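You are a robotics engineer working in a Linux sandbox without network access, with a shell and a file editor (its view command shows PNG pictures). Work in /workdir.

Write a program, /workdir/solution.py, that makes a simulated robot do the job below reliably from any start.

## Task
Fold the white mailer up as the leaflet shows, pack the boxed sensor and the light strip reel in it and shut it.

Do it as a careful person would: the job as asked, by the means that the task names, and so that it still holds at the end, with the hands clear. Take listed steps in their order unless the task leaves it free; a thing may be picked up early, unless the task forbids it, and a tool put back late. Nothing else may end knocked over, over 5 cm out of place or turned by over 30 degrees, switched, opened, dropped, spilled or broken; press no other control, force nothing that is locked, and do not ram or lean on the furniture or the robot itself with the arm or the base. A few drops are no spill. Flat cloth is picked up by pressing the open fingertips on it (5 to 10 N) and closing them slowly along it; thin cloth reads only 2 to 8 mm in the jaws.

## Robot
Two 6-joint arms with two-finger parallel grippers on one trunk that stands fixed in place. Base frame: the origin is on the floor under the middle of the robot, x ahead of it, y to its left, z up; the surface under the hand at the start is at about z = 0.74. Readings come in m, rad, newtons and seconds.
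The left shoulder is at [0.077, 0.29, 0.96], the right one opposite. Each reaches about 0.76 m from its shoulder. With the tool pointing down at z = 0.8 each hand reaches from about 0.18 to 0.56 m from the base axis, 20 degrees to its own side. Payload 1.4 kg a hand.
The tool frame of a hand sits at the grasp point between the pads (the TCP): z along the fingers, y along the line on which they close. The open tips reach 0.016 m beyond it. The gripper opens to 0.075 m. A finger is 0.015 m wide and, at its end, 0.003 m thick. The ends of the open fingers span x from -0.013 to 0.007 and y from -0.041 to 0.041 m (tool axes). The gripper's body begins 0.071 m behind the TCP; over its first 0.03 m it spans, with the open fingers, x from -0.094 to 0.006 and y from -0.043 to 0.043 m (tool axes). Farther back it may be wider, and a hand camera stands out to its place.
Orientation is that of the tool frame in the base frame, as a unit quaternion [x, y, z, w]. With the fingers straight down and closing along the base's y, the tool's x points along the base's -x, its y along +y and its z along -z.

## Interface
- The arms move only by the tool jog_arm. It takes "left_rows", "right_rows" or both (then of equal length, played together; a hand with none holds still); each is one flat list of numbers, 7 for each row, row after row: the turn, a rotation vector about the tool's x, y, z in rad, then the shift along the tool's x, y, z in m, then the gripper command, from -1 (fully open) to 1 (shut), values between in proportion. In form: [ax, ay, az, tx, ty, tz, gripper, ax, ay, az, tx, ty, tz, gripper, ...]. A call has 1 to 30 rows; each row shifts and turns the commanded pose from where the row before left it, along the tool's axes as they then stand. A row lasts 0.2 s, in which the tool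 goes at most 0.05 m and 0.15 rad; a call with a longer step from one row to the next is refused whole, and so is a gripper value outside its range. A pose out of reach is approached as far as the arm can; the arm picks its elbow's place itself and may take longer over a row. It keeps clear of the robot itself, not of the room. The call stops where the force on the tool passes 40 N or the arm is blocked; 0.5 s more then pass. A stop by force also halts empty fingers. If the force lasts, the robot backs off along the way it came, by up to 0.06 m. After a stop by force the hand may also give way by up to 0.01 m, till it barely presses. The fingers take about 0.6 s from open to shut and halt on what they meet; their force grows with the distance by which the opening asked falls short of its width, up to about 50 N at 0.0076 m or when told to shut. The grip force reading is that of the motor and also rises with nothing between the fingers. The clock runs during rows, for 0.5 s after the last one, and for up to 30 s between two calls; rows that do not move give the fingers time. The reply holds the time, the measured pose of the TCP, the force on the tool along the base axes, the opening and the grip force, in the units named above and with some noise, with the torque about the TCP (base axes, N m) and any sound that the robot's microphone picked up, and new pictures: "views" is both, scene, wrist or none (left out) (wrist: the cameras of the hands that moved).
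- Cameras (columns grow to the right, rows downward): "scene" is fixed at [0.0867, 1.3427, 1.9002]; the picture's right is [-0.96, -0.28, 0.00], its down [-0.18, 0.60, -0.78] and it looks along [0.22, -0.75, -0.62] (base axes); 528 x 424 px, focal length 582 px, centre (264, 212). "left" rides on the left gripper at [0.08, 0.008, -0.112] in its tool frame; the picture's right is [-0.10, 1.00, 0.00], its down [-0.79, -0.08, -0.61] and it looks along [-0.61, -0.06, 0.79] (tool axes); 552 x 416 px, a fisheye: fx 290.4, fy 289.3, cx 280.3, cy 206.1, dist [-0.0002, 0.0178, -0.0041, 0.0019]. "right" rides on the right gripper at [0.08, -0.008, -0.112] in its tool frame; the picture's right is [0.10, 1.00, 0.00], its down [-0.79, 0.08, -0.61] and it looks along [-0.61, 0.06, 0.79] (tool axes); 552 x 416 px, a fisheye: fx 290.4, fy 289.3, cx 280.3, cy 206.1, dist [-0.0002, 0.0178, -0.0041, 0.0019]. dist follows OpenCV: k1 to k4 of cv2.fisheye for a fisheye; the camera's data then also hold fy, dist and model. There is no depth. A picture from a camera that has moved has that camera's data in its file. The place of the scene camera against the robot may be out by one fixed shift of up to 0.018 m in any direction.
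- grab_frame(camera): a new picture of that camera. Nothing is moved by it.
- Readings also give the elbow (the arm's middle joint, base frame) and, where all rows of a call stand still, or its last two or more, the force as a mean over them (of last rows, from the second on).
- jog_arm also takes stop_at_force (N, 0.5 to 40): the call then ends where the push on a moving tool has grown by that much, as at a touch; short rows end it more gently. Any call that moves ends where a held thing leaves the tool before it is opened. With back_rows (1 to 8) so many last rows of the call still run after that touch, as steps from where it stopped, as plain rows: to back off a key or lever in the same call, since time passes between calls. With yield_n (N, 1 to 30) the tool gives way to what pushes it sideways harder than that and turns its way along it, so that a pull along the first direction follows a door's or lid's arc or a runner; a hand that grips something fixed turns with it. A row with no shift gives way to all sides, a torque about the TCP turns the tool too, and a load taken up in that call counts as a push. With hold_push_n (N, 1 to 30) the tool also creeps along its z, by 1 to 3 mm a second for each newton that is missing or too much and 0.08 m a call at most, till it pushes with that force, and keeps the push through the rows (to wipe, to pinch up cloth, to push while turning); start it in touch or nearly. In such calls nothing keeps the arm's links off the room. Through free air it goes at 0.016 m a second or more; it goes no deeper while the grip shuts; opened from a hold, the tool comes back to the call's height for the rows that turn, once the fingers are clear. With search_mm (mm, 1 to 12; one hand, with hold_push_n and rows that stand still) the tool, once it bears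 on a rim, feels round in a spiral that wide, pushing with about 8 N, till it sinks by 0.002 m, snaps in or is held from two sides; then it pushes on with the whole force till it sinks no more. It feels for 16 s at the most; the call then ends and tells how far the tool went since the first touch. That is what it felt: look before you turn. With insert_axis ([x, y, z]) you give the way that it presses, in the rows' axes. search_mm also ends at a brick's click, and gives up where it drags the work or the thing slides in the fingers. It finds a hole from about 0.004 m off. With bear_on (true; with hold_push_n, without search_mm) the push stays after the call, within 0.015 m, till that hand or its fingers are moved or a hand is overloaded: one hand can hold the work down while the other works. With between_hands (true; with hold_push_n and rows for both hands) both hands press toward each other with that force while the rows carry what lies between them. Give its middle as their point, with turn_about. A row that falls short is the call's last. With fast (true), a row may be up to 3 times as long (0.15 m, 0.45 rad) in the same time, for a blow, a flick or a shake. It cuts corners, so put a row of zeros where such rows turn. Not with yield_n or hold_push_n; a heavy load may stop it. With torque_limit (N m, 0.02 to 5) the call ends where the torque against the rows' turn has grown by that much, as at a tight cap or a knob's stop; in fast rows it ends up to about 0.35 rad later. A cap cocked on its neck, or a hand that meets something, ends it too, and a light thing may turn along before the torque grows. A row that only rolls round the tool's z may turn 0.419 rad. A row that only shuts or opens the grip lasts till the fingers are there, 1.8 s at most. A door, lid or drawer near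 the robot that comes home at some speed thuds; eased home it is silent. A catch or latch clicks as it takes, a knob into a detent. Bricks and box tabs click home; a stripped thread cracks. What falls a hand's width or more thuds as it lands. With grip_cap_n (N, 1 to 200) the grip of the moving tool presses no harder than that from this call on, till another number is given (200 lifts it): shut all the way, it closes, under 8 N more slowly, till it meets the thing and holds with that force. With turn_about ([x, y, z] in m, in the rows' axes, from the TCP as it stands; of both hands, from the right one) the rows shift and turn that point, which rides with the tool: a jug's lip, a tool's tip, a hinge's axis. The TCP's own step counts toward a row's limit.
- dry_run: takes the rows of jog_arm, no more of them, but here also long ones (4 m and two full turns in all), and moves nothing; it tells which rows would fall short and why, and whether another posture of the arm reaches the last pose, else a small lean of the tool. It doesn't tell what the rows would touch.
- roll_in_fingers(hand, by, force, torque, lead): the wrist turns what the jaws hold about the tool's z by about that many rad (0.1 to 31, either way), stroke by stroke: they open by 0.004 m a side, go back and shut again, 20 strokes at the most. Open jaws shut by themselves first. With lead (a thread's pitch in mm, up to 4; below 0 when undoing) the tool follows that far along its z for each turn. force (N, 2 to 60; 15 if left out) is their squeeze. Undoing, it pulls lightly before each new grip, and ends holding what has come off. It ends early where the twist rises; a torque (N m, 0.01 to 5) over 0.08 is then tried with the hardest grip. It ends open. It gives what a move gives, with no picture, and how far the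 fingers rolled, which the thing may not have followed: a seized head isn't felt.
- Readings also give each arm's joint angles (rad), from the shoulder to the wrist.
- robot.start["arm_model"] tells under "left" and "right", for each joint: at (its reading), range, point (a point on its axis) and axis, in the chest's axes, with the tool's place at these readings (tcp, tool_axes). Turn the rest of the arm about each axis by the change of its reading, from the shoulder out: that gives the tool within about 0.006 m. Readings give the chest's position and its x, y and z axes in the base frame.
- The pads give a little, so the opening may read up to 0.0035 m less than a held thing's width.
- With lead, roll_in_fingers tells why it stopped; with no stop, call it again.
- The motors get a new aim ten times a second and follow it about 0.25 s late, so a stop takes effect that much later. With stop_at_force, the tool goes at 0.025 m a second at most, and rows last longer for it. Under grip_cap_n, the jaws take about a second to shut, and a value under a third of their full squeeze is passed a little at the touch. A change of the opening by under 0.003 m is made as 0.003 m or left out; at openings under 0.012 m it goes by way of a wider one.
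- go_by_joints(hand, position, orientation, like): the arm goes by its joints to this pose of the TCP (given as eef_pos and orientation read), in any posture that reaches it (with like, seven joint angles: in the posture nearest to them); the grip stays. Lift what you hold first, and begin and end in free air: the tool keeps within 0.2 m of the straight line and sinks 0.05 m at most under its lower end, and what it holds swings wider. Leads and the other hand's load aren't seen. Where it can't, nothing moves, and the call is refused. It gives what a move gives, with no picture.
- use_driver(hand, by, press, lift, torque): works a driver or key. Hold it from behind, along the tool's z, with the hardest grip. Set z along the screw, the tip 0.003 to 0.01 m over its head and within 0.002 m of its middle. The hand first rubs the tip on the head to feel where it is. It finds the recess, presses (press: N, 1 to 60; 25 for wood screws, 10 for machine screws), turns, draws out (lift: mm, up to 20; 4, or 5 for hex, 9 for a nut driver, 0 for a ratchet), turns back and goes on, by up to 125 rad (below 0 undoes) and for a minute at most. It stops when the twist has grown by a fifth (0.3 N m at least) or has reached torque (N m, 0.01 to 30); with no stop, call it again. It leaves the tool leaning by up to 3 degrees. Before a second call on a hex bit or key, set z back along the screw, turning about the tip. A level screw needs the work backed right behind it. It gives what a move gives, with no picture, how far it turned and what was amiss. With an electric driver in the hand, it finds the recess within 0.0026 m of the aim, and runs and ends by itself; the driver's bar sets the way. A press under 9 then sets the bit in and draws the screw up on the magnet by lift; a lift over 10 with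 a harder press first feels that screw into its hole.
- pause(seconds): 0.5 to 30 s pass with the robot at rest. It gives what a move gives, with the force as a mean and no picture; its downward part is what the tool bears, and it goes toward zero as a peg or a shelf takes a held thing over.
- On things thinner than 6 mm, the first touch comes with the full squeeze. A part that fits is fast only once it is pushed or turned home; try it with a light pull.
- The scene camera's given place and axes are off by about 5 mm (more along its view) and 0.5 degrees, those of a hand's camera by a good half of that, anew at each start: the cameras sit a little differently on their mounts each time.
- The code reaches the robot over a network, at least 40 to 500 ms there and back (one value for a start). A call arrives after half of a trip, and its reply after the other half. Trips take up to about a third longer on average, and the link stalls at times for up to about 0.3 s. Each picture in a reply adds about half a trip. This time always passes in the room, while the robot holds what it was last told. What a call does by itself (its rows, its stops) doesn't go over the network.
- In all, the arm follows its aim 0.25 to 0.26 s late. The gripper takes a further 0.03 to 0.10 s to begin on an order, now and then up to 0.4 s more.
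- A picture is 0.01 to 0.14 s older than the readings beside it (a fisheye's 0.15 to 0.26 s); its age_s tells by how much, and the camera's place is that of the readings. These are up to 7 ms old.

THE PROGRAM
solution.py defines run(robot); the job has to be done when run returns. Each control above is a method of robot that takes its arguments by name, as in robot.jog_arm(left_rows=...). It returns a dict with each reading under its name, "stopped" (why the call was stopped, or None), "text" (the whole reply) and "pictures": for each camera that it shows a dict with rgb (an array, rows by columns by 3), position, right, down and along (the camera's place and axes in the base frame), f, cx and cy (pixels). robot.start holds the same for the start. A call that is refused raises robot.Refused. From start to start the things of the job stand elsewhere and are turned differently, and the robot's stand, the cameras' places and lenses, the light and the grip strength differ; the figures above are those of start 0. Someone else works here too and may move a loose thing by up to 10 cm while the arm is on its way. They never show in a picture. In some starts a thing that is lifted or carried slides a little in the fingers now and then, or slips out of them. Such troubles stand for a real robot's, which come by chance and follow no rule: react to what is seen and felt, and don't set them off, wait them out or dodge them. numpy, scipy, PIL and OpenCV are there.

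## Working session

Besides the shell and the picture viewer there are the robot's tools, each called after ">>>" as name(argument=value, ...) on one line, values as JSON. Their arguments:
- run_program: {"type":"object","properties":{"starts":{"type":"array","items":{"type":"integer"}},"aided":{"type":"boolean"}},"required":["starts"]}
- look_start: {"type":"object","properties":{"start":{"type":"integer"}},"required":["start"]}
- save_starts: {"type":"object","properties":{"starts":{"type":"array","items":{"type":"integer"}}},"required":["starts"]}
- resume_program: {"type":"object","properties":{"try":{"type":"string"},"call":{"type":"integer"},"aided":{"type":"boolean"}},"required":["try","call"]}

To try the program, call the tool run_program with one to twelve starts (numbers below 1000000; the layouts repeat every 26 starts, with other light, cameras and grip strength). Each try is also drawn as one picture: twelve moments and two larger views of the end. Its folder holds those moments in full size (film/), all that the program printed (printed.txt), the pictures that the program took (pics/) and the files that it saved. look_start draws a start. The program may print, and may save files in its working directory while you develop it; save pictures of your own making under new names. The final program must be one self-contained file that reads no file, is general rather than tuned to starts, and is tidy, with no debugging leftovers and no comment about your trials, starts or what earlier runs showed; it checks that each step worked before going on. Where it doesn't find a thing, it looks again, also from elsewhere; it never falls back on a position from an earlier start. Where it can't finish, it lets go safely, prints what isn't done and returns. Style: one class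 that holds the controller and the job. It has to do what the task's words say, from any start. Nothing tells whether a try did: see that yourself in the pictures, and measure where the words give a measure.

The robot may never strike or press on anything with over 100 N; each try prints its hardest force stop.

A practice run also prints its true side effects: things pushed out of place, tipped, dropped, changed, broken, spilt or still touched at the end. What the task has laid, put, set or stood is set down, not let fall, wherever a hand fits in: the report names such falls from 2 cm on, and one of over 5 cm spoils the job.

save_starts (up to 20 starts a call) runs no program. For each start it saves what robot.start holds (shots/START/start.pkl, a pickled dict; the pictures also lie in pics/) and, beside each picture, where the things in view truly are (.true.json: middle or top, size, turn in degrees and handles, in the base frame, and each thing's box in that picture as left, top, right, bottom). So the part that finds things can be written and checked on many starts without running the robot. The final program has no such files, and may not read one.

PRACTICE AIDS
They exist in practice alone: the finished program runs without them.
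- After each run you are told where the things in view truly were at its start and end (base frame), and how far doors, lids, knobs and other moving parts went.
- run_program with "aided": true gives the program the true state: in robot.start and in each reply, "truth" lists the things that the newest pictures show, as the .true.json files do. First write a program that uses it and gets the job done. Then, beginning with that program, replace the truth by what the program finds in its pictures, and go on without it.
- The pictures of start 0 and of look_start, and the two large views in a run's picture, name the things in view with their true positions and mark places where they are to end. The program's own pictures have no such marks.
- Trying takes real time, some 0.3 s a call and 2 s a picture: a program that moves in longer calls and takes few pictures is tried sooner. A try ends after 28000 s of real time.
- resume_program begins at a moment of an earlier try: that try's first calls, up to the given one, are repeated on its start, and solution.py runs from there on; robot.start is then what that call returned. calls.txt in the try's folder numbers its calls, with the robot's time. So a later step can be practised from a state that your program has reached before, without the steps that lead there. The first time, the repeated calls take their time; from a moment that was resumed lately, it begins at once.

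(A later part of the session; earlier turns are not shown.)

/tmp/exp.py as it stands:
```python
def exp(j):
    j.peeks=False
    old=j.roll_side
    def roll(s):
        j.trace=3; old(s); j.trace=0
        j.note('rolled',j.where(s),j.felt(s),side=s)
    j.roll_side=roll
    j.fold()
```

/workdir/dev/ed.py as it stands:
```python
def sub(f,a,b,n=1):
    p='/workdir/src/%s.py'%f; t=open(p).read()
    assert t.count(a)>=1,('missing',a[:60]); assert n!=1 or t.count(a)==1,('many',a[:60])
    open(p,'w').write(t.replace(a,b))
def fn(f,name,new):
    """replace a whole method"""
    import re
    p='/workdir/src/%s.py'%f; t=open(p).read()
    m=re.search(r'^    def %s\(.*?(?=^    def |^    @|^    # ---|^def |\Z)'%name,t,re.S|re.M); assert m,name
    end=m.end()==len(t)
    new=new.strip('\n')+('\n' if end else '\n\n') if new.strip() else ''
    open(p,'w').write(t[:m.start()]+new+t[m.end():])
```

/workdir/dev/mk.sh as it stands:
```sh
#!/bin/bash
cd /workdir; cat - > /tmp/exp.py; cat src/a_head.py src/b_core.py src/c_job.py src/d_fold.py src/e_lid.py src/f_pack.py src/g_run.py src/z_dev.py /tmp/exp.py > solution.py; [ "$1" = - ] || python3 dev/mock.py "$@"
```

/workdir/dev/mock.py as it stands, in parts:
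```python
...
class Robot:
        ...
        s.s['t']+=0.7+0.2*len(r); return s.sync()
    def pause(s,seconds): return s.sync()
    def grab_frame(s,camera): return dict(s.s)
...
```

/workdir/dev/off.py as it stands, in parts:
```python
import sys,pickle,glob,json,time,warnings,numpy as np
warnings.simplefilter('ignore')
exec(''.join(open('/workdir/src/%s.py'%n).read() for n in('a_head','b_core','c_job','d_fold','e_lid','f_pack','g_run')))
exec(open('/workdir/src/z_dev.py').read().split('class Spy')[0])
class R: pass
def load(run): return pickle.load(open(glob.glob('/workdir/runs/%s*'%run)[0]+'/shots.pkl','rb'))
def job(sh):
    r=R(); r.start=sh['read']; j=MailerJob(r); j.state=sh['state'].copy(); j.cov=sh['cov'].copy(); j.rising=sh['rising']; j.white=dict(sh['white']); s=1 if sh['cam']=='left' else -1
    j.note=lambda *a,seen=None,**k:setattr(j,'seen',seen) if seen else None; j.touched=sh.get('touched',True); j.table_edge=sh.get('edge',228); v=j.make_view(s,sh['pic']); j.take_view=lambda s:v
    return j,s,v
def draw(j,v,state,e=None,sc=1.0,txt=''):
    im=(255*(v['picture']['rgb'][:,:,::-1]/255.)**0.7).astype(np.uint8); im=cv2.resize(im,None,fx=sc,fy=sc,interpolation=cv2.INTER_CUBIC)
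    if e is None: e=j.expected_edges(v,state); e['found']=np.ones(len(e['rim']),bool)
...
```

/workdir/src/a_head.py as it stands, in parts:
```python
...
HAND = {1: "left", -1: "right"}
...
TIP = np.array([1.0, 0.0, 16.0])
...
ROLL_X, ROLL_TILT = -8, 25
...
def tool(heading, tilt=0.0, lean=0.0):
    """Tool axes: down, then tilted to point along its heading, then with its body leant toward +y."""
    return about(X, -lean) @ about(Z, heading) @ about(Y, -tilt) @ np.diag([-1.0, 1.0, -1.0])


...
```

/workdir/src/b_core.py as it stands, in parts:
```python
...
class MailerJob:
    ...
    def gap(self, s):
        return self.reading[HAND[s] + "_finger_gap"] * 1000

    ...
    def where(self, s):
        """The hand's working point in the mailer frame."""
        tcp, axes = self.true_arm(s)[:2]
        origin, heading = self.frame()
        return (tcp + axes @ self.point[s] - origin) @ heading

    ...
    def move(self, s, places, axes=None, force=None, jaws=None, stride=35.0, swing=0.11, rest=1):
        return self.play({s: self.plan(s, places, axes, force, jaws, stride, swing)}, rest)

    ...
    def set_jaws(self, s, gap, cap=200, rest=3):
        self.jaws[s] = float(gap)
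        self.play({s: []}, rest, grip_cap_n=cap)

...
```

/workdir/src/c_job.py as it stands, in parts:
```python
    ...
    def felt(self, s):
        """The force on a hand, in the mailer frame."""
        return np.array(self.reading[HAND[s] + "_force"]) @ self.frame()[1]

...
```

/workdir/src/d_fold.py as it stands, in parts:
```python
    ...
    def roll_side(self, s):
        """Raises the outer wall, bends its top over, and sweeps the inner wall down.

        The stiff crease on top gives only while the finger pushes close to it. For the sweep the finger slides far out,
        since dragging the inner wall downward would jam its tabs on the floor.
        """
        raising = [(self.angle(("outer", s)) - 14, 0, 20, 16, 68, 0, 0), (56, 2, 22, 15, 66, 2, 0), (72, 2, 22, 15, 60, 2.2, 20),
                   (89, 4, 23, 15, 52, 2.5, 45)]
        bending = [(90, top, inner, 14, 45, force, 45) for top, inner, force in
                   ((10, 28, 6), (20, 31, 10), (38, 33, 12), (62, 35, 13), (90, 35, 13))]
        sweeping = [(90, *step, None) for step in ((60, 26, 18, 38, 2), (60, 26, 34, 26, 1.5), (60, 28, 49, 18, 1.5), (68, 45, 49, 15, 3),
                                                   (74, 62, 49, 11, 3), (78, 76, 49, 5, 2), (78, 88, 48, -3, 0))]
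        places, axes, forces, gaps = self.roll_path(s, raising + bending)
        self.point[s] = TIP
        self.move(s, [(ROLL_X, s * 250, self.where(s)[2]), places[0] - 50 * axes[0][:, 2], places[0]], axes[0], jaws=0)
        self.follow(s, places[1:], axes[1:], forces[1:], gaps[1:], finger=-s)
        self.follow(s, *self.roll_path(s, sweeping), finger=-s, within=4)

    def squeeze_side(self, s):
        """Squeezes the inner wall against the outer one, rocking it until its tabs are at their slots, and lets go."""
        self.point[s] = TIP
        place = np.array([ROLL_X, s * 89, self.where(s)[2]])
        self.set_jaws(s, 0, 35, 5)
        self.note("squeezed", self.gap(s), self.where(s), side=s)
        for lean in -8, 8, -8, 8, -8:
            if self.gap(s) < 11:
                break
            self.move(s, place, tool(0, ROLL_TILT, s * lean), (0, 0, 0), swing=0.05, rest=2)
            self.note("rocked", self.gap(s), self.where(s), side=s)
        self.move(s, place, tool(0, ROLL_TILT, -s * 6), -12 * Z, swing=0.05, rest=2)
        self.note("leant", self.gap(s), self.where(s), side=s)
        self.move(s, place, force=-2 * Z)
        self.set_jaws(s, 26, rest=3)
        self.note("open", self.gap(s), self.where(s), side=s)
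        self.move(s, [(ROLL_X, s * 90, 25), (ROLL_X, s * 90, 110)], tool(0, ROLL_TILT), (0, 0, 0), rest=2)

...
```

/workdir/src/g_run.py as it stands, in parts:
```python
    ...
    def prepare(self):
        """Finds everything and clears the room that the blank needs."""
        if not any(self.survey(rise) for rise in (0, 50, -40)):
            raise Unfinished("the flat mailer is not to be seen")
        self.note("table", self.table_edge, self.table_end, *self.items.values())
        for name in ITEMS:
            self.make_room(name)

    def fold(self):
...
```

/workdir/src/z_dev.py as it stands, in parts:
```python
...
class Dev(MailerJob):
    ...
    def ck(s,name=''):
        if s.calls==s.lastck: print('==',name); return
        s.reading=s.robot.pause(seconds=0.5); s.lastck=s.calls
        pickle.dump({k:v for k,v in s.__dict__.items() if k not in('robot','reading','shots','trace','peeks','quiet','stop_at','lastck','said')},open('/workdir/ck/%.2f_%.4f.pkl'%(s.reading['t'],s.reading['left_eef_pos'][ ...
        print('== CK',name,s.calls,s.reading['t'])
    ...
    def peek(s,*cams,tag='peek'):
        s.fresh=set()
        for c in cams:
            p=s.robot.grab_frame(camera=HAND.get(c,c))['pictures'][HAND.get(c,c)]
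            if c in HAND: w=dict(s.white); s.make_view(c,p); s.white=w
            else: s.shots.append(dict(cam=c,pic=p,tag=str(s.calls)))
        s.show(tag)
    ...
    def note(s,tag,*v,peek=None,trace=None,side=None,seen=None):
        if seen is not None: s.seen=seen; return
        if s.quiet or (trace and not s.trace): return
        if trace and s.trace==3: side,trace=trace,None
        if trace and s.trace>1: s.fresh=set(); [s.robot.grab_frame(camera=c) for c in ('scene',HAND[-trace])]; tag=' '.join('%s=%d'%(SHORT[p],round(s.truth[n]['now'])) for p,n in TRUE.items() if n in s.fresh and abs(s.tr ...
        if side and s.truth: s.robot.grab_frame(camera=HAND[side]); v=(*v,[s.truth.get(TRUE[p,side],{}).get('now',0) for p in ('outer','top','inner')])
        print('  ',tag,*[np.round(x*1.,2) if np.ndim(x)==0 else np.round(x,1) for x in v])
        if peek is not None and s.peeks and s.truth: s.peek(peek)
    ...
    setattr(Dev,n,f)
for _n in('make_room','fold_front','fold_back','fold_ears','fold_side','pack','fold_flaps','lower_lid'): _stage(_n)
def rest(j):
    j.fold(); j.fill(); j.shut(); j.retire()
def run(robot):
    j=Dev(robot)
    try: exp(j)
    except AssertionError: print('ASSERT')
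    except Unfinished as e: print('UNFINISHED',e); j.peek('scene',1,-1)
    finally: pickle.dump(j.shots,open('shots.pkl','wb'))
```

```bash
cd /workdir; python3 - <<'E'
exec(open('/workdir/dev/ed.py').read())
sub('d_fold','''((60, 26, 18, 38, 2), (60, 26, 34, 26, 1.5), (60, 28, 49, 18, 1.5), (68, 45, 49, 15, 3),
                                                   (74, 62, 49, 11, 3), (78, 76, 49, 5, 2), (78, 88, 48, -3, 0))]''',
'''((72, 25, 18, 38, 2), (68, 24, 34, 26, 1.5), (68, 24, 50, 18, 1.5), (86, 29, 50, 15, 2),
                                                   (97, 39, 50, 11, 2.5), (97, 56, 51, 5, 2.5), (97, 66, 55, -3, 4), (97, 66, 55, -4, 4))]''')
sub('d_fold','finger=-s, within=4)','finger=-s)')
sub('d_fold','''The stiff crease on top gives only while the finger pushes close to it. For the sweep the finger slides far out,
        since dragging the inner wall downward would jam its tabs on the floor.''','''The stiff crease on top gives only while the finger pushes close to it. For the sweep the finger slides far out,
        since the tabs get over the floor only when they are pushed from close by.''')
sub('d_fold','if self.gap(s) < 11:','if self.gap(s) < 12:')
sub('z_dev','''    j=Dev(robot)
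    try: exp(j)
    except AssertionError: print('ASSERT')
    except Unfinished as e: print('UNFINISHED',e); j.peek('scene',1,-1)
    finally: pickle.dump(j.shots,open('shots.pkl','wb'))''','''    import sys
    out=sys.stdout
    if SILENT: sys.stdout=open('log.txt','w',buffering=1)
    j=Dev(robot); end='DONE'
    try: exp(j)
    except AssertionError: end='ASSERT'
    except Unfinished as e: end='UNFINISHED %s'%e; j.peek('scene',1,-1)
    except Exception: end=traceback.format_exc()[-600:]
    finally:
        pickle.dump(j.shots,open('shots.pkl','wb')); print(end)
        if SILENT: sys.stdout=out; print(end,'| looks failed',sum(not x.get('ok',True) for x in j.shots))
SILENT=False''')
E
grep -n "def " dev/mock.py | head -20; sed -i 's/^    def pause(/    def go_by_joints(s,**k): return s.pause(seconds=0.5)\n    def pause(/' dev/mock.py
dev/mk.sh 0 <<'E' | tail -30
SILENT=True
def exp(j):
    j.prepare(); rest(j)
E
cat log.txt | tail -40
```

```text
9:def cloud(gap):
19:def body(s,tcp,R,gap):
23:def check(j,s,others):
40:L0=[i for i,l in enumerate(open('/workdir/solution.py')) if l.startswith('def exp')][0]
43:    def __init__(s):
47:    def sync(s):
53:    def jog_arm(s,**k):
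58:    def pause(s,seconds): return s.sync()
59:    def grab_frame(s,camera): return dict(s.s)
61:def rows_to(j,s,q,g):
64:def survey(j,rise):
70:def look(j,s,spans={},**k): return True
71:def stage(j,name=''): rep['== %s t=%.0f %s'%(name,r.s['t'],j.state[:2].round())]={}
== make_room('sensor') t=3 [457.  24.] 
== make_room('reel') t=3 [457.  24.] 
== fold_front t=28 [457.  24.] 
shovel:1004 r Rfe=5 Ri=3
shovel:1006 r Rfe=5 Ri=1
== fold_back t=181 [404.   1.] 
start_back:1127 r cmdhand=3
shovel:1004 l Lw=2
shovel:1006 l Lw=2
fold_back:1151 l Lw=3
== fold_ears(-1) t=264 [404.   1.] 
fold_back_ear:1179 r Rbe=4 Rw=1
fold_back_ear:1181 r Rw=1
fold_front_ear:1209 r Rw=1 LID=2
== fold_ears(1) t=311 [404.   1.] 
fold_back_ear:1179 l Lbe=3 Lw=1
fold_back_ear:1181 l Lw=1
fold_front_ear:1206 l Lw=5
fold_front_ear:1209 l Lw=1 LID=2
== fold_side(-1) t=359 [404.   1.] 
start_side:1295 r Ri=5
roll_side:1327 r Ri=0 Ro=4 Rt=2
roll_side:1328 r Ri=1 Rfe=1
squeeze_side:1341 r Rfe=0
squeeze_side:1343 r Rfe=0
mock t=419
Traceback (most recent call last):
  File "/workdir/dev/mock.py", line 77, in <module>
    j=Dev(r); r.j=j; j.reading=r.sync(); G['exp'](j)
                                         ~~~~~~~~^^^
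  File "solution.py", line 1873, in exp
    j.prepare(); rest(j)
                 ~~~~^^^
  File "solution.py", line 1857, in rest
    j.fold(); j.fill(); j.shut(); j.retire()
    ~~~~~~^^
  File "solution.py", line 1749, in fold
    self.fold_side(s)
    ~~~~~~~~~~~~~~^^^
  File "solution.py", line 1853, in f
    return getattr(MailerJob,n)(s,*a)
           ~~~~~~~~~~~~~~~~~~~~^^^^^^
  File "solution.py", line 1395, in fold_side
    if self.side_closed(s):
       ~~~~~~~~~~~~~~~~^^^
  File "solution.py", line 1354, in side_closed
    self.refit_from(self.take_view(s), [ANGLE[name, s] for name in ("outer", "top", "inner")], shapes, 0.07)
    ~~~~~~~~~~~~~~~^^^^^^^^^^^^^^^^^^^^^^^^^^^^^^^^^^^^^^^^^^^^^^^^^^^^^^^^^^^^^^^^^^^^^^^^^^^^^^^^^^^^^^^^^
  File "solution.py", line 736, in refit_from
    best = max(best, (self.refit(view), self.state, self.cov), key=lambda fitted: fitted[0])
                      ~~~~~~~~~~^^^^^^
  File "solution.py", line 713, in refit
    for shift in [np.zeros(3)] + self.likely_shifts(view):
                                 ~~~~~~~~~~~~~~~~~~^^^^^^
  File "solution.py", line 486, in likely_shifts
    edges = self.expected_edges(view, self.state)
  File "solution.py", line 382, in expected_edges
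    lens, eye, camera = self.camera(view, state)[:3]
                        ~~~~~~~~~~~^^^^^^^^^^^^^
  File "solution.py", line 373, in camera
    s, picture = view["s"], view["picture"]
                 ~~~~^^^^^
TypeError: 'NoneType' object is not subscriptable
cat: log.txt: No such file or directory
```

```bash
cd /workdir; sed -n 64,90p dev/mock.py
```

```text
TH={t['name']:t for c in('scene','left','right') for t in json.load(open('/workdir/shots/%s/pics/000_%s.true.json'%(11 if arg[:2]=='ck' else arg,c)))['things']}
def survey(j,rise):
    m=TH['white mailer']; V=[MailerJob.make_view(j,s,r.start['pictures'][HAND[s]]) for s in HAND]
    j.hover({s:(*j.in_base((330,s*170,300),tool(0,20)),75) for s in HAND}); j.state[:3]=m['centre'][0]*1000,m['centre'][1]*1000,wrapped(np.radians(m['yaw']+90))
    j.table_edge=[284,336,224,220,264,316,244,324,212,212,216,228,284,308,236,324,220,196,224,292,212,232,348,208,176,200][int(arg)]
    j.items={n:np.array([TH[k]['centre'][0]*1000,TH[k]['centre'][1]*1000,np.radians((TH[k]['yaw']+90)%180-90)*(n=='sensor')]) for n,k in(('sensor','boxed sensor'),('reel','light strip reel'))}
    return True
def look(j,s,spans={},**k): return True
def stage(j,name=''): rep['== %s t=%.0f %s'%(name,r.s['t'],j.state[:2].round())]={}
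Dev.take_view=lambda j,s:None; Dev.spot=lambda j,n,v,f=0:(j.items[n].copy(),1); Dev.holds=lambda *a:True; Dev.note=lambda *a,**k:None; Dev.settle=lambda j,s,p,axes=None,jaws=None,tolerance=0,stride=35.:j.move(s,p,axes,(0,0,0),jaws,stride); Dev.order=rows_to; Dev.survey=survey; Dev.look=look; Dev.peek=lambda *a,**k:None; Dev.ck=stage; G['MOCK']=True
buf=io.StringIO()
try:
    with contextlib.redirect_stdout(buf):
        j=Dev(r); r.j=j; j.reading=r.sync(); G['exp'](j)
finally:
    for k,v in rep.items(): print(k,' '.join('%s=%.0f'%x for x in v.items()))
    print('mock t=%.0f'%r.s['t'])
```

>>> run_program(starts=[1,4,8,15,18,22], aided=true)

```text
start 1: the program ran to its end; ended at 670 s after 458 calls; force stops 0; side effects: kit mailer left back ear is still touched; picture: runs/084_start1/film.png
truly, at the start (base frame, m): white mailer middle [0.456, 0.085, 0.741], turned -97.0 degrees; boxed sensor middle [0.395, 0.417, 0.749], turned -142.0 degrees; white mailer inside top [0.46, 0.084, 0.743], turned -97.0 degrees; light strip reel middle [0.539, -0.174, 0.748], turned -31.0 degrees; white mailer left front ear middle [0.383, 0.209, 0.741], turned to -0.0 degrees (shut 90.0, open 0.0); white mailer left inner wall middle [0.478, 0.278, 0.741], turned to 0.0 degrees (shut 90.0, open 0.0); white mailer right inner wall middle [0.433, -0.108, 0.741], turned to 0.0 degrees (shut 90.0, open 0.0); white mailer left wall top middle [0.474, 0.244, 0.741], turned to 0.0 degrees (shut 90.0, open 0.0); white mailer right wall top middle [0.437, -0.074, 0.741], turned to 0.0 degrees (shut 90.0, open 0.0); white mailer left outer wall middle [0.47, 0.209, 0.741], turned to -0.0 degrees (shut 90.0, open 0.0)
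truly, at the end (base frame, m): white mailer middle [0.421, -0.002, 0.741], turned -88.0 degrees; boxed sensor middle [0.395, 0.417, 0.749], turned -142.0 degrees; white mailer inside top [0.425, -0.002, 0.743], turned -88.0 degrees; light strip reel middle [0.497, -0.362, 0.748], turned -31.0 degrees; white mailer left back ear middle [0.454, 0.088, 0.775], turned to 91.3 degrees (shut 90.0, open 0.0); white mailer left front ear middle [0.387, 0.088, 0.772], turned to 86.2 degrees (shut 90.0, open 0.0); white mailer left outer wall middle [0.417, 0.123, 0.742], turned to 0.4 degrees (shut 90.0, open 0.0); white mailer left wall top middle [0.416, 0.158, 0.742], turned to 0.9 degrees (shut 90.0, open 0.0); white mailer left lid wing middle [0.488, 0.105, 0.859], turned to 5.3 degrees (shut 90.0, open 0.0); white mailer back wall middle [0.482, 0.0, 0.773], turned to 82.3 degrees (shut 90.0, open 0.0); white mailer left inner wall middle [0.415, 0.19, 0.753], turned to 18.7 degrees (shut 90.0, open 0.0); white mailer front wall middle [0.365, -0.004, 0.773], turned to 90.3 degrees (shut 90.0, open 0.0); white mailer lid middle [0.493, 0.0, 0.858], turned to 0.1 degrees (shut 90.0, open 0.0); white mailer right wall top middle [0.426, -0.158, 0.756], turned to 62.3 degrees (shut 90.0, open 0.0); white mailer right inner wall middle [0.425, -0.129, 0.752], turned to 119.9 degrees (shut 90.0, open 0.0); white mailer right lid wing middle [0.496, -0.105, 0.859], turned to 0.1 degrees (shut 90.0, open 0.0)
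truly, parts that move: white mailer left front ear turns from 90 (shut) to 0 (open) degrees: -0 at the start, -76.8 to 156.8 on the way, 86.2 at the end; white mailer left inner wall turns from 90 (shut) to 0 (open) degrees: 0 at the start, 0 to 45.1 on the way, 18.7 at the end; white mailer right inner wall turns from 90 (shut) to 0 (open) degrees: 0 at the start, 0 to 124.6 on the way, 119.9 at the end; white mailer left wall top turns from 90 (shut) to 0 (open) degrees: 0 at the start, -0.1 to 8.1 on the way, 0.9 at the end; white mailer right wall top turns from 90 (shut) to 0 (open) degrees: 0 at the start, 0 to 76 on the way, 62.3 at the end; white mailer left outer wall turns from 90 (shut) to 0 (open) degrees: -0 at the start, -0.5 to 1.9 on the way, 0.4 at the end; white mailer front wall turns from 90 (shut) to 0 (open) degrees: 0 at the start, 0 to 160.7 on the way, 90.3 at the end; white mailer right front ear turns from 90 (shut) to 0 (open) degrees: -0 at the start, -76.8 to 156.1 on the way, 86.3 at the end
UNFINISHED the tabs of the right side do not click home | looks failed 0

start 4: the program ran to its end; ended at 729 s after 548 calls; force stops 1, the hardest at 42 N; side effects: kit mailer left back ear is still touched; picture: runs/084_start4/film.png
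truly, at the start (base frame, m): white mailer middle [0.518, 0.034, 0.741], turned 135.0 degrees; boxed sensor middle [0.489, 0.388, 0.749], turned 149.0 degrees; white mailer inside top [0.515, 0.031, 0.743], turned 135.0 degrees; light strip reel middle [0.567, -0.333, 0.748], turned 26.0 degrees; white mailer tuck flap middle [0.336, -0.148, 0.741], turned to -0.0 degrees (shut 90.0, open 0.0); white mailer right inner wall middle [0.381, 0.171, 0.741], turned to 0.0 degrees (shut 90.0, open 0.0); white mailer lid middle [0.394, -0.089, 0.741], turned to -0.0 degrees (shut 90.0, open 0.0); white mailer right lid wing middle [0.32, -0.015, 0.741], turned to 0.0 degrees (shut 90.0, open 0.0); white mailer right wall top middle [0.405, 0.147, 0.741], turned to 0.0 degrees (shut 90.0, open 0.0); white mailer right back ear middle [0.375, 0.054, 0.741], turned to 0.0 degrees (shut 90.0, open 0.0); white mailer right outer wall middle [0.429, 0.122, 0.741], turned to -0.0 degrees (shut 90.0, open 0.0); white mailer left lid wing middle [0.468, -0.164, 0.741], turned to 0.0 degrees (shut 90.0, open 0.0); white mailer back wall middle [0.455, -0.028, 0.741], turned to -0.0 degrees (shut 90.0, open 0.0); white mailer right front ear middle [0.498, 0.176, 0.741], turned to -0.0 degrees (shut 90.0, open 0.0); white mailer left back ear middle [0.538, -0.109, 0.741], turned to 0.0 degrees (shut 90.0, open 0.0); white mailer front wall middle [0.58, 0.096, 0.741], turned to 0.0 degrees (shut 90.0, open 0.0)
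truly, at the end (base frame, m): white mailer middle [0.411, 0.004, 0.742], turned -95.0 degrees; boxed sensor middle [0.489, 0.388, 0.749], turned 149.0 degrees; white mailer inside top [0.415, 0.003, 0.743], turned -95.0 degrees; light strip reel middle [0.567, -0.333, 0.748], turned 26.0 degrees; white mailer left back ear middle [0.452, 0.088, 0.774], turned to 96.3 degrees (shut 90.0, open 0.0); white mailer left front ear middle [0.384, 0.098, 0.774], turned to 84.9 degrees (shut 90.0, open 0.0); white mailer left outer wall middle [0.421, 0.128, 0.742], turned to 0.5 degrees (shut 90.0, open 0.0); white mailer left wall top middle [0.424, 0.163, 0.742], turned to 0.8 degrees (shut 90.0, open 0.0); white mailer left lid wing middle [0.482, 0.103, 0.86], turned to 5.7 degrees (shut 90.0, open 0.0); white mailer back wall middle [0.47, -0.001, 0.773], turned to 85.3 degrees (shut 90.0, open 0.0); white mailer front wall middle [0.352, 0.009, 0.773], turned to 85.2 degrees (shut 90.0, open 0.0); white mailer left inner wall middle [0.427, 0.195, 0.754], turned to 20.5 degrees (shut 90.0, open 0.0); white mailer lid middle [0.476, -0.002, 0.859], turned to 0.9 degrees (shut 90.0, open 0.0); white mailer right wall top middle [0.398, -0.151, 0.745], turned to 112.0 degrees (shut 90.0, open 0.0); white mailer right lid wing middle [0.467, -0.106, 0.86], turned to 0.1 degrees (shut 90.0, open 0.0); white mailer right inner wall middle [0.401, -0.119, 0.746], turned to 71.0 degrees (shut 90.0, open 0.0)
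truly, parts that move: white mailer tuck flap turns from 90 (shut) to 0 (open) degrees: -0 at the start, -0 to 0.1 on the way, 0.1 at the end; white mailer right inner wall turns from 90 (shut) to 0 (open) degrees: 0 at the start, 0 to 109.6 on the way, 71 at the end; white mailer lid turns from 90 (shut) to 0 (open) degrees: -0 at the start, -0.1 to 13.9 on the way, 0.9 at the end; white mailer right lid wing turns from 90 (shut) to 0 (open) degrees: 0 at the start, 0 to 0.1 on the way, 0.1 at the end; white mailer right wall top turns from 90 (shut) to 0 (open) degrees: 0 at the start, -0.5 to 135.7 on the way, 112 at the end; white mailer right back ear turns from 90 (shut) to 0 (open) degrees: 0 at the start, -6.7 to 135.7 on the way, 84 at the end; white mailer right outer wall turns from 90 (shut) to 0 (open) degrees: -0 at the start, -7.8 to 90.4 on the way, -0 at the end; white mailer left lid wing turns from 90 (shut) to 0 (open) degrees: 0 at the start, -6 to 46.4 on the way, 5.7 at the end
UNFINISHED the tabs of the right side do not click home | looks failed 0

start 8: the program ran to its end; ended at 655 s after 497 calls; force stops 0; side effects: kit mailer left back ear is still touched; picture: runs/084_start8/film.png
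truly, at the start (base frame, m): white mailer middle [0.467, 0.103, 0.741], turned -159.0 degrees; boxed sensor middle [0.414, 0.385, 0.749], turned 99.0 degrees; white mailer inside top [0.468, 0.099, 0.743], turned -159.0 degrees; light strip reel middle [0.306, -0.225, 0.748], turned -51.0 degrees; white mailer right inner wall middle [0.286, 0.033, 0.741], turned to 0.0 degrees (shut 90.0, open 0.0); white mailer right wall top middle [0.318, 0.045, 0.741], turned to 0.0 degrees (shut 90.0, open 0.0); white mailer right back ear middle [0.391, -0.02, 0.741], turned to 0.0 degrees (shut 90.0, open 0.0); white mailer right front ear middle [0.328, 0.142, 0.741], turned to -0.0 degrees (shut 90.0, open 0.0); white mailer right outer wall middle [0.35, 0.058, 0.741], turned to -0.0 degrees (shut 90.0, open 0.0); white mailer right lid wing middle [0.432, -0.098, 0.741], turned to 0.0 degrees (shut 90.0, open 0.0); white mailer front wall middle [0.435, 0.184, 0.741], turned to 0.0 degrees (shut 90.0, open 0.0); white mailer back wall middle [0.499, 0.02, 0.741], turned to -0.0 degrees (shut 90.0, open 0.0); white mailer lid middle [0.53, -0.06, 0.741], turned to -0.0 degrees (shut 90.0, open 0.0); white mailer left front ear middle [0.543, 0.225, 0.741], turned to -0.0 degrees (shut 90.0, open 0.0); white mailer tuck flap middle [0.56, -0.137, 0.741], turned to -0.0 degrees (shut 90.0, open 0.0); white mailer left outer wall middle [0.584, 0.148, 0.741], turned to -0.0 degrees (shut 90.0, open 0.0)
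truly, at the end (base frame, m): white mailer middle [0.405, 0.008, 0.741], turned -95.0 degrees; boxed sensor middle [0.414, 0.385, 0.749], turned 99.0 degrees; white mailer inside top [0.409, 0.008, 0.743], turned -95.0 degrees; light strip reel middle [0.365, -0.359, 0.748], turned -125.0 degrees; white mailer left back ear middle [0.449, 0.091, 0.775], turned to 97.7 degrees (shut 90.0, open 0.0); white mailer left front ear middle [0.38, 0.103, 0.773], turned to 84.9 degrees (shut 90.0, open 0.0); white mailer left outer wall middle [0.417, 0.133, 0.742], turned to 0.4 degrees (shut 90.0, open 0.0); white mailer left wall top middle [0.42, 0.168, 0.742], turned to 0.6 degrees (shut 90.0, open 0.0); white mailer left lid wing middle [0.485, 0.107, 0.859], turned to 7.2 degrees (shut 90.0, open 0.0); white mailer back wall middle [0.466, 0.003, 0.773], turned to 81.9 degrees (shut 90.0, open 0.0); white mailer front wall middle [0.347, 0.014, 0.773], turned to 86.2 degrees (shut 90.0, open 0.0); white mailer left inner wall middle [0.423, 0.2, 0.753], turned to 19.1 degrees (shut 90.0, open 0.0); white mailer lid middle [0.478, 0.002, 0.858], turned to 0.3 degrees (shut 90.0, open 0.0); white mailer right wall top middle [0.391, -0.148, 0.755], turned to 63.0 degrees (shut 90.0, open 0.0); white mailer right inner wall middle [0.394, -0.118, 0.752], turned to 119.3 degrees (shut 90.0, open 0.0); white mailer right lid wing middle [0.468, -0.103, 0.859], turned to 0.0 degrees (shut 90.0, open 0.0)
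truly, parts that move: white mailer right inner wall turns from 90 (shut) to 0 (open) degrees: 0 at the start, 0 to 125.8 on the way, 119.3 at the end; white mailer right wall top turns from 90 (shut) to 0 (open) degrees: 0 at the start, -0.1 to 78.7 on the way, 63 at the end; white mailer right back ear turns from 90 (shut) to 0 (open) degrees: 0 at the start, -14 to 133.8 on the way, 69.2 at the end; white mailer right front ear turns from 90 (shut) to 0 (open) degrees: -0 at the start, -77.3 to 157.5 on the way, 84.6 at the end; white mailer right outer wall turns from 90 (shut) to 0 (open) degrees: -0 at the start, -7.6 to 90.6 on the way, 4 at the end; white mailer right lid wing turns from 90 (shut) to 0 (open) degrees: 0 at the start, 0 to 0 on the way, 0 at the end; white mailer front wall turns from 90 (shut) to 0 (open) degrees: 0 at the start, 0 to 160.9 on the way, 86.2 at the end; white mailer back wall turns from 90 (shut) to 0 (open) degrees: -0 at the start, -0 to 85.2 on the way, 81.9 at the end
UNFINISHED the tabs of the right side do not click home | looks failed 0

start 15: the program ran to its end; ended at 204 s after 153 calls; force stops 1, the hardest at 40 N; side effects: none; picture: runs/084_start15/film.png
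truly, at the start (base frame, m): white mailer middle [0.47, 0.102, 0.741], turned -71.0 degrees; boxed sensor middle [0.68, 0.415, 0.749], turned 106.0 degrees; white mailer inside top [0.474, 0.104, 0.743], turned -71.0 degrees; light strip reel middle [0.435, -0.23, 0.748], turned -29.0 degrees; white mailer right front ear middle [0.425, -0.034, 0.741], turned to -0.0 degrees (shut 90.0, open 0.0); white mailer front wall middle [0.387, 0.074, 0.741], turned to 0.0 degrees (shut 90.0, open 0.0); white mailer right outer wall middle [0.51, -0.016, 0.741], turned to -0.0 degrees (shut 90.0, open 0.0); white mailer right wall top middle [0.521, -0.049, 0.741], turned to 0.0 degrees (shut 90.0, open 0.0); white mailer right inner wall middle [0.532, -0.082, 0.741], turned to 0.0 degrees (shut 90.0, open 0.0); white mailer left front ear middle [0.351, 0.184, 0.741], turned to -0.0 degrees (shut 90.0, open 0.0); white mailer right back ear middle [0.589, 0.021, 0.741], turned to 0.0 degrees (shut 90.0, open 0.0); white mailer left inner wall middle [0.408, 0.286, 0.741], turned to 0.0 degrees (shut 90.0, open 0.0); white mailer back wall middle [0.554, 0.131, 0.741], turned to -0.0 degrees (shut 90.0, open 0.0); white mailer left wall top middle [0.419, 0.254, 0.741], turned to 0.0 degrees (shut 90.0, open 0.0); white mailer left outer wall middle [0.43, 0.221, 0.741], turned to -0.0 degrees (shut 90.0, open 0.0); white mailer right lid wing middle [0.669, 0.059, 0.741], turned to 0.0 degrees (shut 90.0, open 0.0)
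truly, at the end (base frame, m): white mailer middle [0.47, 0.102, 0.741], turned -71.0 degrees; boxed sensor middle [0.68, 0.415, 0.749], turned 106.0 degrees; white mailer inside top [0.474, 0.104, 0.743], turned -71.0 degrees; light strip reel middle [0.435, -0.23, 0.748], turned -29.0 degrees; white mailer left lid wing middle [0.602, 0.258, 0.741], turned to 0.0 degrees (shut 90.0, open 0.0); white mailer left back ear middle [0.515, 0.239, 0.741], turned to 0.0 degrees (shut 90.0, open 0.0); white mailer left inner wall middle [0.408, 0.286, 0.741], turned to 0.0 degrees (shut 90.0, open 0.0); white mailer left wall top middle [0.419, 0.254, 0.741], turned to 0.0 degrees (shut 90.0, open 0.0); white mailer left outer wall middle [0.43, 0.221, 0.741], turned to -0.0 degrees (shut 90.0, open 0.0); white mailer lid middle [0.635, 0.158, 0.741], turned to -0.0 degrees (shut 90.0, open 0.0); white mailer back wall middle [0.554, 0.131, 0.741], turned to -0.0 degrees (shut 90.0, open 0.0); white mailer tuck flap middle [0.714, 0.185, 0.741], turned to -0.0 degrees (shut 90.0, open 0.0); white mailer left front ear middle [0.351, 0.184, 0.741], turned to -0.0 degrees (shut 90.0, open 0.0); white mailer front wall middle [0.387, 0.074, 0.741], turned to 0.0 degrees (shut 90.0, open 0.0); white mailer right lid wing middle [0.669, 0.059, 0.741], turned to 0.0 degrees (shut 90.0, open 0.0); white mailer right back ear middle [0.589, 0.021, 0.741], turned to 0.0 degrees (shut 90.0, open 0.0)
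truly, parts that move: white mailer right front ear turns from 90 (shut) to 0 (open) degrees: -0 at the start, -0 to -0 on the way, -0 at the end; white mailer front wall turns from 90 (shut) to 0 (open) degrees: 0 at the start, 0 to 0 on the way, 0 at the end; white mailer right outer wall turns from 90 (shut) to 0 (open) degrees: -0 at the start, -0 to -0 on the way, -0 at the end; white mailer right wall top turns from 90 (shut) to 0 (open) degrees: 0 at the start, 0 to 0 on the way, 0 at the end; white mailer right inner wall turns from 90 (shut) to 0 (open) degrees: 0 at the start, 0 to 0 on the way, 0 at the end; white mailer left front ear turns from 90 (shut) to 0 (open) degrees: -0 at the start, -0 to -0 on the way, -0 at the end; white mailer right back ear turns from 90 (shut) to 0 (open) degrees: 0 at the start, 0 to 0 on the way, 0 at the end; white mailer left inner wall turns from 90 (shut) to 0 (open) degrees: 0 at the start, 0 to 0 on the way, 0 at the end
UNFINISHED the sensor could not be taken | looks failed 0

start 18: the program ran to its end; ended at 760 s after 499 calls; force stops 3, the hardest at 48 N; side effects: kit mailer left back ear is still touched; picture: runs/084_start18/film.png
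truly, at the start (base frame, m): white mailer middle [0.32, -0.019, 0.741], turned -116.0 degrees; boxed sensor middle [0.322, 0.382, 0.749], turned 148.0 degrees; white mailer inside top [0.323, -0.021, 0.743], turned -116.0 degrees; light strip reel middle [0.247, -0.312, 0.748], turned 42.0 degrees; white mailer right outer wall middle [0.266, -0.132, 0.741], turned to -0.0 degrees (shut 90.0, open 0.0); white mailer right back ear middle [0.348, -0.16, 0.741], turned to 0.0 degrees (shut 90.0, open 0.0); white mailer left inner wall middle [0.404, 0.156, 0.741], turned to 0.0 degrees (shut 90.0, open 0.0); white mailer left wall top middle [0.389, 0.125, 0.741], turned to 0.0 degrees (shut 90.0, open 0.0); white mailer right wall top middle [0.251, -0.163, 0.741], turned to 0.0 degrees (shut 90.0, open 0.0); white mailer left front ear middle [0.291, 0.122, 0.741], turned to -0.0 degrees (shut 90.0, open 0.0); white mailer back wall middle [0.399, -0.057, 0.741], turned to -0.0 degrees (shut 90.0, open 0.0); white mailer left outer wall middle [0.374, 0.094, 0.741], turned to -0.0 degrees (shut 90.0, open 0.0); white mailer right inner wall middle [0.236, -0.194, 0.741], turned to 0.0 degrees (shut 90.0, open 0.0); white mailer right front ear middle [0.192, -0.085, 0.741], turned to -0.0 degrees (shut 90.0, open 0.0); white mailer right lid wing middle [0.432, -0.189, 0.741], turned to 0.0 degrees (shut 90.0, open 0.0); white mailer front wall middle [0.241, 0.019, 0.741], turned to 0.0 degrees (shut 90.0, open 0.0)
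truly, at the end (base frame, m): white mailer middle [0.429, 0.011, 0.742], turned -91.0 degrees; boxed sensor middle [0.379, 0.379, 0.749], turned -180.0 degrees; light strip reel middle [0.389, -0.361, 0.748], turned 41.0 degrees; white mailer left back ear middle [0.466, 0.097, 0.774], turned to 95.9 degrees (shut 90.0, open 0.0); white mailer left front ear middle [0.4, 0.103, 0.772], turned to 85.6 degrees (shut 90.0, open 0.0); white mailer left outer wall middle [0.432, 0.136, 0.742], turned to 0.6 degrees (shut 90.0, open 0.0); white mailer left wall top middle [0.433, 0.171, 0.743], turned to 0.5 degrees (shut 90.0, open 0.0); white mailer left lid wing middle [0.496, 0.114, 0.86], turned to 5.3 degrees (shut 90.0, open 0.0); white mailer back wall middle [0.489, 0.009, 0.774], turned to 84.6 degrees (shut 90.0, open 0.0); white mailer front wall middle [0.372, 0.012, 0.773], turned to 89.4 degrees (shut 90.0, open 0.0); white mailer left inner wall middle [0.434, 0.203, 0.754], turned to 19.9 degrees (shut 90.0, open 0.0); white mailer lid middle [0.495, 0.009, 0.86], turned to 0.9 degrees (shut 90.0, open 0.0); white mailer right wall top middle [0.425, -0.144, 0.746], turned to 105.8 degrees (shut 90.0, open 0.0); white mailer right lid wing middle [0.493, -0.096, 0.86], turned to 0.0 degrees (shut 90.0, open 0.0); white mailer right inner wall middle [0.426, -0.112, 0.747], turned to 77.4 degrees (shut 90.0, open 0.0); white mailer right outer wall middle [0.426, -0.114, 0.742], turned to 0.7 degrees (shut 90.0, open 0.0)
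truly, parts that move: white mailer right outer wall turns from 90 (shut) to 0 (open) degrees: -0 at the start, -7.7 to 90.4 on the way, 0.7 at the end; white mailer right back ear turns from 90 (shut) to 0 (open) degrees: 0 at the start, -6.7 to 147.1 on the way, 79.3 at the end; white mailer left inner wall turns from 90 (shut) to 0 (open) degrees: 0 at the start, 0 to 47.9 on the way, 19.9 at the end; white mailer left wall top turns from 90 (shut) to 0 (open) degrees: 0 at the start, -0.1 to 2.5 on the way, 0.5 at the end; white mailer right wall top turns from 90 (shut) to 0 (open) degrees: 0 at the start, -1.7 to 146.2 on the way, 105.8 at the end; white mailer left front ear turns from 90 (shut) to 0 (open) degrees: -0 at the start, -77.8 to 156.1 on the way, 85.6 at the end; white mailer back wall turns from 90 (shut) to 0 (open) degrees: -0 at the start, -0 to 86.9 on the way, 84.6 at the end; white mailer left outer wall turns from 90 (shut) to 0 (open) degrees: -0 at the start, -0.1 to 1.9 on the way, 0.6 at the end
UNFINISHED the tabs of the right side do not click home | looks failed 0

start 22: the program ran to its end; ended at 785 s after 513 calls; force stops 2, the hardest at 44 N; side effects: kit mailer left back ear is still touched; picture: runs/084_start22/film.png
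truly, at the start (base frame, m): white mailer middle [0.475, 0.057, 0.741], turned -142.0 degrees; boxed sensor middle [0.542, 0.495, 0.749], turned 132.0 degrees; white mailer inside top [0.477, 0.054, 0.743], turned -142.0 degrees; light strip reel middle [0.432, -0.324, 0.748], turned -136.0 degrees; white mailer right lid wing middle [0.499, -0.145, 0.741], turned to 0.0 degrees (shut 90.0, open 0.0)
truly, at the end (base frame, m): white mailer middle [0.424, 0.027, 0.743], turned -97.0 degrees; boxed sensor middle [0.542, 0.495, 0.749], turned 132.0 degrees; light strip reel middle [0.416, -0.36, 0.748], turned -168.0 degrees; white mailer left back ear middle [0.469, 0.106, 0.777], turned to 102.5 degrees (shut 90.0, open 0.0); white mailer left front ear middle [0.401, 0.123, 0.776], turned to 84.2 degrees (shut 90.0, open 0.0); white mailer left outer wall middle [0.44, 0.151, 0.744], turned to 0.5 degrees (shut 90.0, open 0.0); white mailer left wall top middle [0.444, 0.185, 0.745], turned to 0.7 degrees (shut 90.0, open 0.0); white mailer back wall middle [0.483, 0.019, 0.776], turned to 84.0 degrees (shut 90.0, open 0.0); white mailer left lid wing middle [0.501, 0.122, 0.863], turned to 6.8 degrees (shut 90.0, open 0.0); white mailer front wall middle [0.365, 0.034, 0.773], turned to 84.1 degrees (shut 90.0, open 0.0); white mailer left inner wall middle [0.448, 0.217, 0.757], turned to 20.3 degrees (shut 90.0, open 0.0); white mailer lid middle [0.491, 0.018, 0.862], turned to -0.9 degrees (shut 90.0, open 0.0); white mailer right wall top middle [0.405, -0.126, 0.746], turned to 125.6 degrees (shut 90.0, open 0.0); white mailer right lid wing middle [0.479, -0.087, 0.862], turned to -1.4 degrees (shut 90.0, open 0.0); white mailer right back ear middle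 [0.447, -0.067, 0.776], turned to 90.4 degrees (shut 90.0, open 0.0); white mailer right front ear middle [0.378, -0.058, 0.775], turned to 90.4 degrees (shut 90.0, open 0.0)
truly, parts that move: white mailer right lid wing turns from 90 (shut) to 0 (open) degrees: 0 at the start, -4 to 0 on the way, -1.4 at the end; white mailer right inner wall turns from 90 (shut) to 0 (open) degrees: -0 at the start, -12.6 to 111.4 on the way, 56.8 at the end; white mailer right front ear turns from 90 (shut) to 0 (open) degrees: -0 at the start, -44.5 to 155.6 on the way, 90.4 at the end; white mailer front wall turns from 90 (shut) to 0 (open) degrees: 0 at the start, 0 to 151.4 on the way, 84.1 at the end; white mailer right wall top turns from 90 (shut) to 0 (open) degrees: -0 at the start, -0.1 to 161.4 on the way, 125.6 at the end; white mailer right back ear turns from 90 (shut) to 0 (open) degrees: 0 at the start, -5.9 to 142.4 on the way, 90.4 at the end; white mailer right outer wall turns from 90 (shut) to 0 (open) degrees: -0 at the start, -9.1 to 90.4 on the way, 1 at the end; white mailer left front ear turns from 90 (shut) to 0 (open) degrees: -0 at the start, -44.4 to 156 on the way, 84.2 at the end
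UNFINISHED the tabs of the right side do not click home | looks failed 0
```

```bash
cd /workdir; for n in 1 4 22; do echo "--- $n"; sed -n '/fold_side(-1)/,$p' runs/084_start$n/log.txt | cut -c1-130 | grep -v -e '^   peak' -e hover -e drag -e expected -e land| sed -n '1p;5,26p'; done
```

```text
--- 1
== CK fold_side(-1) 305 477.3
   gap 2.4
  #52 Rlook B=80 Lbe=93 | 410 2 -0.0 d [4 3] 0.0
  #53 peek Rfe=89 Rbe=88 Ro=85 | 410 2 -0.0 d [4 4] -1.0
  #54 Rlook Ro=40 | 404 2 -1.2 d [10  5] 0.2
   squeezed 9.9 [-10.8 -87.1   9.5] [ 90.4  68.5 111.5]
   !! 363 ['stopped in row 3 (right hand): the arm was blocked; the commanded pose is now the measured one']
   leant 9.5 [-10.4 -84.7   9.1] [ 90.4  68.1 111.9]
   open 26.0 [ -9.4 -85.2   9.2] [ 89.3  68.1 102.9]
  #56 Rlook F=89 Rfe=86 Rbe=80(88)! Ro=51 Rt=42(56)! Ri=66(53)! | 414 2 -1.6 d [2 3] 0.6
   squeezed 2.7 [ -5.6 -79.6  13.5] [ 12.7  58.7 107.7]
   leant 3.1 [ -7.2 -79.9   9.7] [ 12.6  57.9 106. ]
   open 26.0 [ -7.4 -83.6  11.1] [ 0.6 47.4 92.6]
  #58 Rlook B=82 Lbe=97 Rbe=74(88)! Ri=71 | 409 1 -4.3 d [2 9] 0.3
   squeezed 3.1 [-10.4 -79.9  11. ] [ 11.   60.9 121.3]
   leant 3.1 [-13.1 -79.2   7.7] [ 11.   60.9 121.3]
   open 26.2 [-10.1 -83.    8.8] [  9.9  61.3 121.3]
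  #60 Rlook Lbe=95 Rbe=74(86)! Ri=121(67)! | 413 -3 -2.0 d [3 9] -0.0
   squeezed 3.1 [-12.2 -80.2  11. ] [ 10.1  62.8 119.4]
   leant 3.2 [-14.6 -79.2   7.6] [ 10.1  62.8 119.4]
   open 26.2 [-12.3 -81.2   7.8] [  9.4  62.4 120.3]
  #62 Rlook Lbe=91 Rfe=86(91)! Rbe=74(86)! Ri=120(69)! | 418 -4 1.3 d [3 4] 0.7
  #65 peek Rt=62 | 418 -4 1.3 d [3 4] 0.7
--- 4
== CK fold_side(-1) 387 540.3
   gap 2.3
  #54 Rlook B=81 Lbe=93 | 412 1 -2.3 d [-5 -2] -0.7
  #55 peek Rfe=89 Rbe=88 Ro=82 | 412 1 -2.3 d [-7  0] -2.7
  #56 Rlook  | 401 1 -4.0 d [4 2] -1.0
   squeezed 10.1 [ -9.7 -87.   10.3] [ 90.4  70.9 109.2]
   !! 453 ['stopped in row 3 (right hand): the arm was blocked; the commanded pose is now the measured one']
   leant 9.6 [ -9.6 -82.5  10.5] [ 90.4  70.9 109.1]
   open 25.8 [ -9.9 -85.7   9.3] [ 89.9  69.5 109.2]
  #58 Rlook B=85 Lbe=96 Rfe=86 Ro=51 Rt=50(35)! Ri=64(69)! | 415 7 -5.5 d [-8 -3] -0.5
   !! 469 ['stopped in row 1 (right hand): the force on the tool passed its limit at 42 N (the readings are from after the stop); 
   squeezed 2.9 [ -8.2 -80.1   9.8] [ 3.  99.  83.8]
   leant 2.9 [-10.4 -80.5   8.7] [ 4.3 99.  83.8]
   open 26.1 [ -7.  -76.7   7.2] [ 5.8 99.7 82.9]
  #60 Rlook F=86 Rbe=70(88)! Ri=38(68)! | 413 -0 -6.3 d [-7  1] -0.7
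   squeezed 3.2 [ -9.7 -81.1   9.8] [  2.4 111.   71.8]
   leant 3.2 [-12.1 -82.2   8.4] [  2.4 111.1  71.8]
   open 26.1 [-11.3 -78.8   8.2] [  0.1 111.6  71.4]
  #62 Rlook Rbe=85 Ri=71 | 415 6 -5.5 d [-7 -1] -0.5
   squeezed 3.2 [-11.  -82.7  10.2] [ -1.6 111.2  71.8]
   leant 3.5 [-13.8 -83.3   7.7] [  0.  111.4  71.6]
   open 26.4 [-11.8 -80.4   7.5] [ -0. 112.  71.]
  #64 Rlook Ri=71(66)! | 418 9 -4.2 d [-7 -3] -0.8
--- 22
== CK fold_side(-1) 349 562.5
   gap 2.4
  #54 Rlook B=81 Lbe=93 | 406 2 -1.5 d [12  8] 0.5
  #55 peek Lbe=96 Rfe=89 Rbe=88 Ro=83 | 406 3 -1.5 d [11 11] -1.5
  #56 Rlook  | 403 6 -3.9 d [14  8] -0.1
   squeezed 9.6 [ -9.9 -86.   10.4] [ 90.4  68.6 111.4]
   leant 9.6 [-11.2 -85.3   8.8] [ 90.4  68.7 111.3]
   !! 410 ["right hand out of reach, approached as far as the arm can: row 1 (row 1: the arm can't take that pose from this postur
   open 25.5 [ -7.9 -85.3  11.8] [ 89.4  69.  103.3]
  #58 Rlook B=84 Ro=51 Rt=50(40)! Ri=65(73)! | 411 10 -5.3 d [7 6] 0.3
   !! 424 ['stopped in row 1 (right hand): the force on the tool passed its limit at 40 N (the readings are from after the stop); 
   !! 425 ['stopped in row 4 (right hand): the force on the tool passed its limit at 44 N (the readings are from after the stop); 
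   squeezed 28.2 [  6.2 -80.8  20.9] [  1.5 161.4 -12.6]
   !! 436 ['right hand out of reach, approached as far as the arm can: row 2 (row 2: the arm would meet the other arm; short by 0.
   rocked 22.2 [  8.2 -84.6  28. ] [ -5.4 161.3 -12.1]
   !! 438 ['the right forearm leant on something, up to 6 N', 'stopped in row 8 (right hand): the arm was blocked; the commanded p
   rocked 24.0 [  7.5 -89.3  33.2] [ -6.9 161.2 -11.6]
   !! 440 ['the right forearm leant on something, up to 5 N']
   rocked 12.6 [  6.4 -84.7  37.7] [ -8.8 150.3   2.3]
   !! 442 ['the right forearm leant on something, up to 4 N']
   rocked 14.4 [  6.9 -86.2  38.9] [ -9.1 150.6   3.5]
   rocked 7.5 [  5.6 -82.4  40.3] [ -8.7 127.7  28.9]
   leant 3.0 [  2.3 -76.5  31.8] [  1.5 115.5  43. ]
```

```bash
cd /workdir; python3 - <<'E'
exec(open('/workdir/dev/ed.py').read())
sub('d_fold','''(97, 39, 50, 11, 2.5), (97, 56, 51, 5, 2.5), (97, 66, 55, -3, 4), (97, 66, 55, -4, 4))]''','''(97, 39, 49, 11, 2.5), (97, 56, 48, 5, 2), (97, 66, 47, -3, 1))]''')
sub('z_dev',"'fold_side','pack'","'fold_side','roll_side','pack'")
E
dev/mk.sh - <<'E'
def squeeze(j,s):
    j.ck('squeeze')
    j.point[s]=TIP; N=lambda t:j.note(t,j.gap(s),j.where(s),j.felt(s),j.reading[HAND[s]+'_finger_force'],side=s)
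    N('rolled'); j.set_jaws(s,0,35,5); N('squeezed')
    place=np.array([ROLL_X,s*89,j.where(s)[2]])
    j.move(s,place,tool(0,ROLL_TILT,0),(0,0,0),rest=2); N('level')
    j.set_jaws(s,0,12,5); N('12N')
    for f in 8,16,24,30:
        j.move(s,place,force=-f*Z,rest=2); N('push%d'%f)
        if j.where(s)[2]<place[2]-5: break
    j.move(s,j.where(s),force=(0,0,0),rest=2); N('unloaded')
    j.set_jaws(s,26,rest=3); N('open')
    assert 0
def exp(j):
    j.peeks=False; j.squeeze_side=lambda s:squeeze(j,s)
    j.fold()
E
```

```text
(no output)
```

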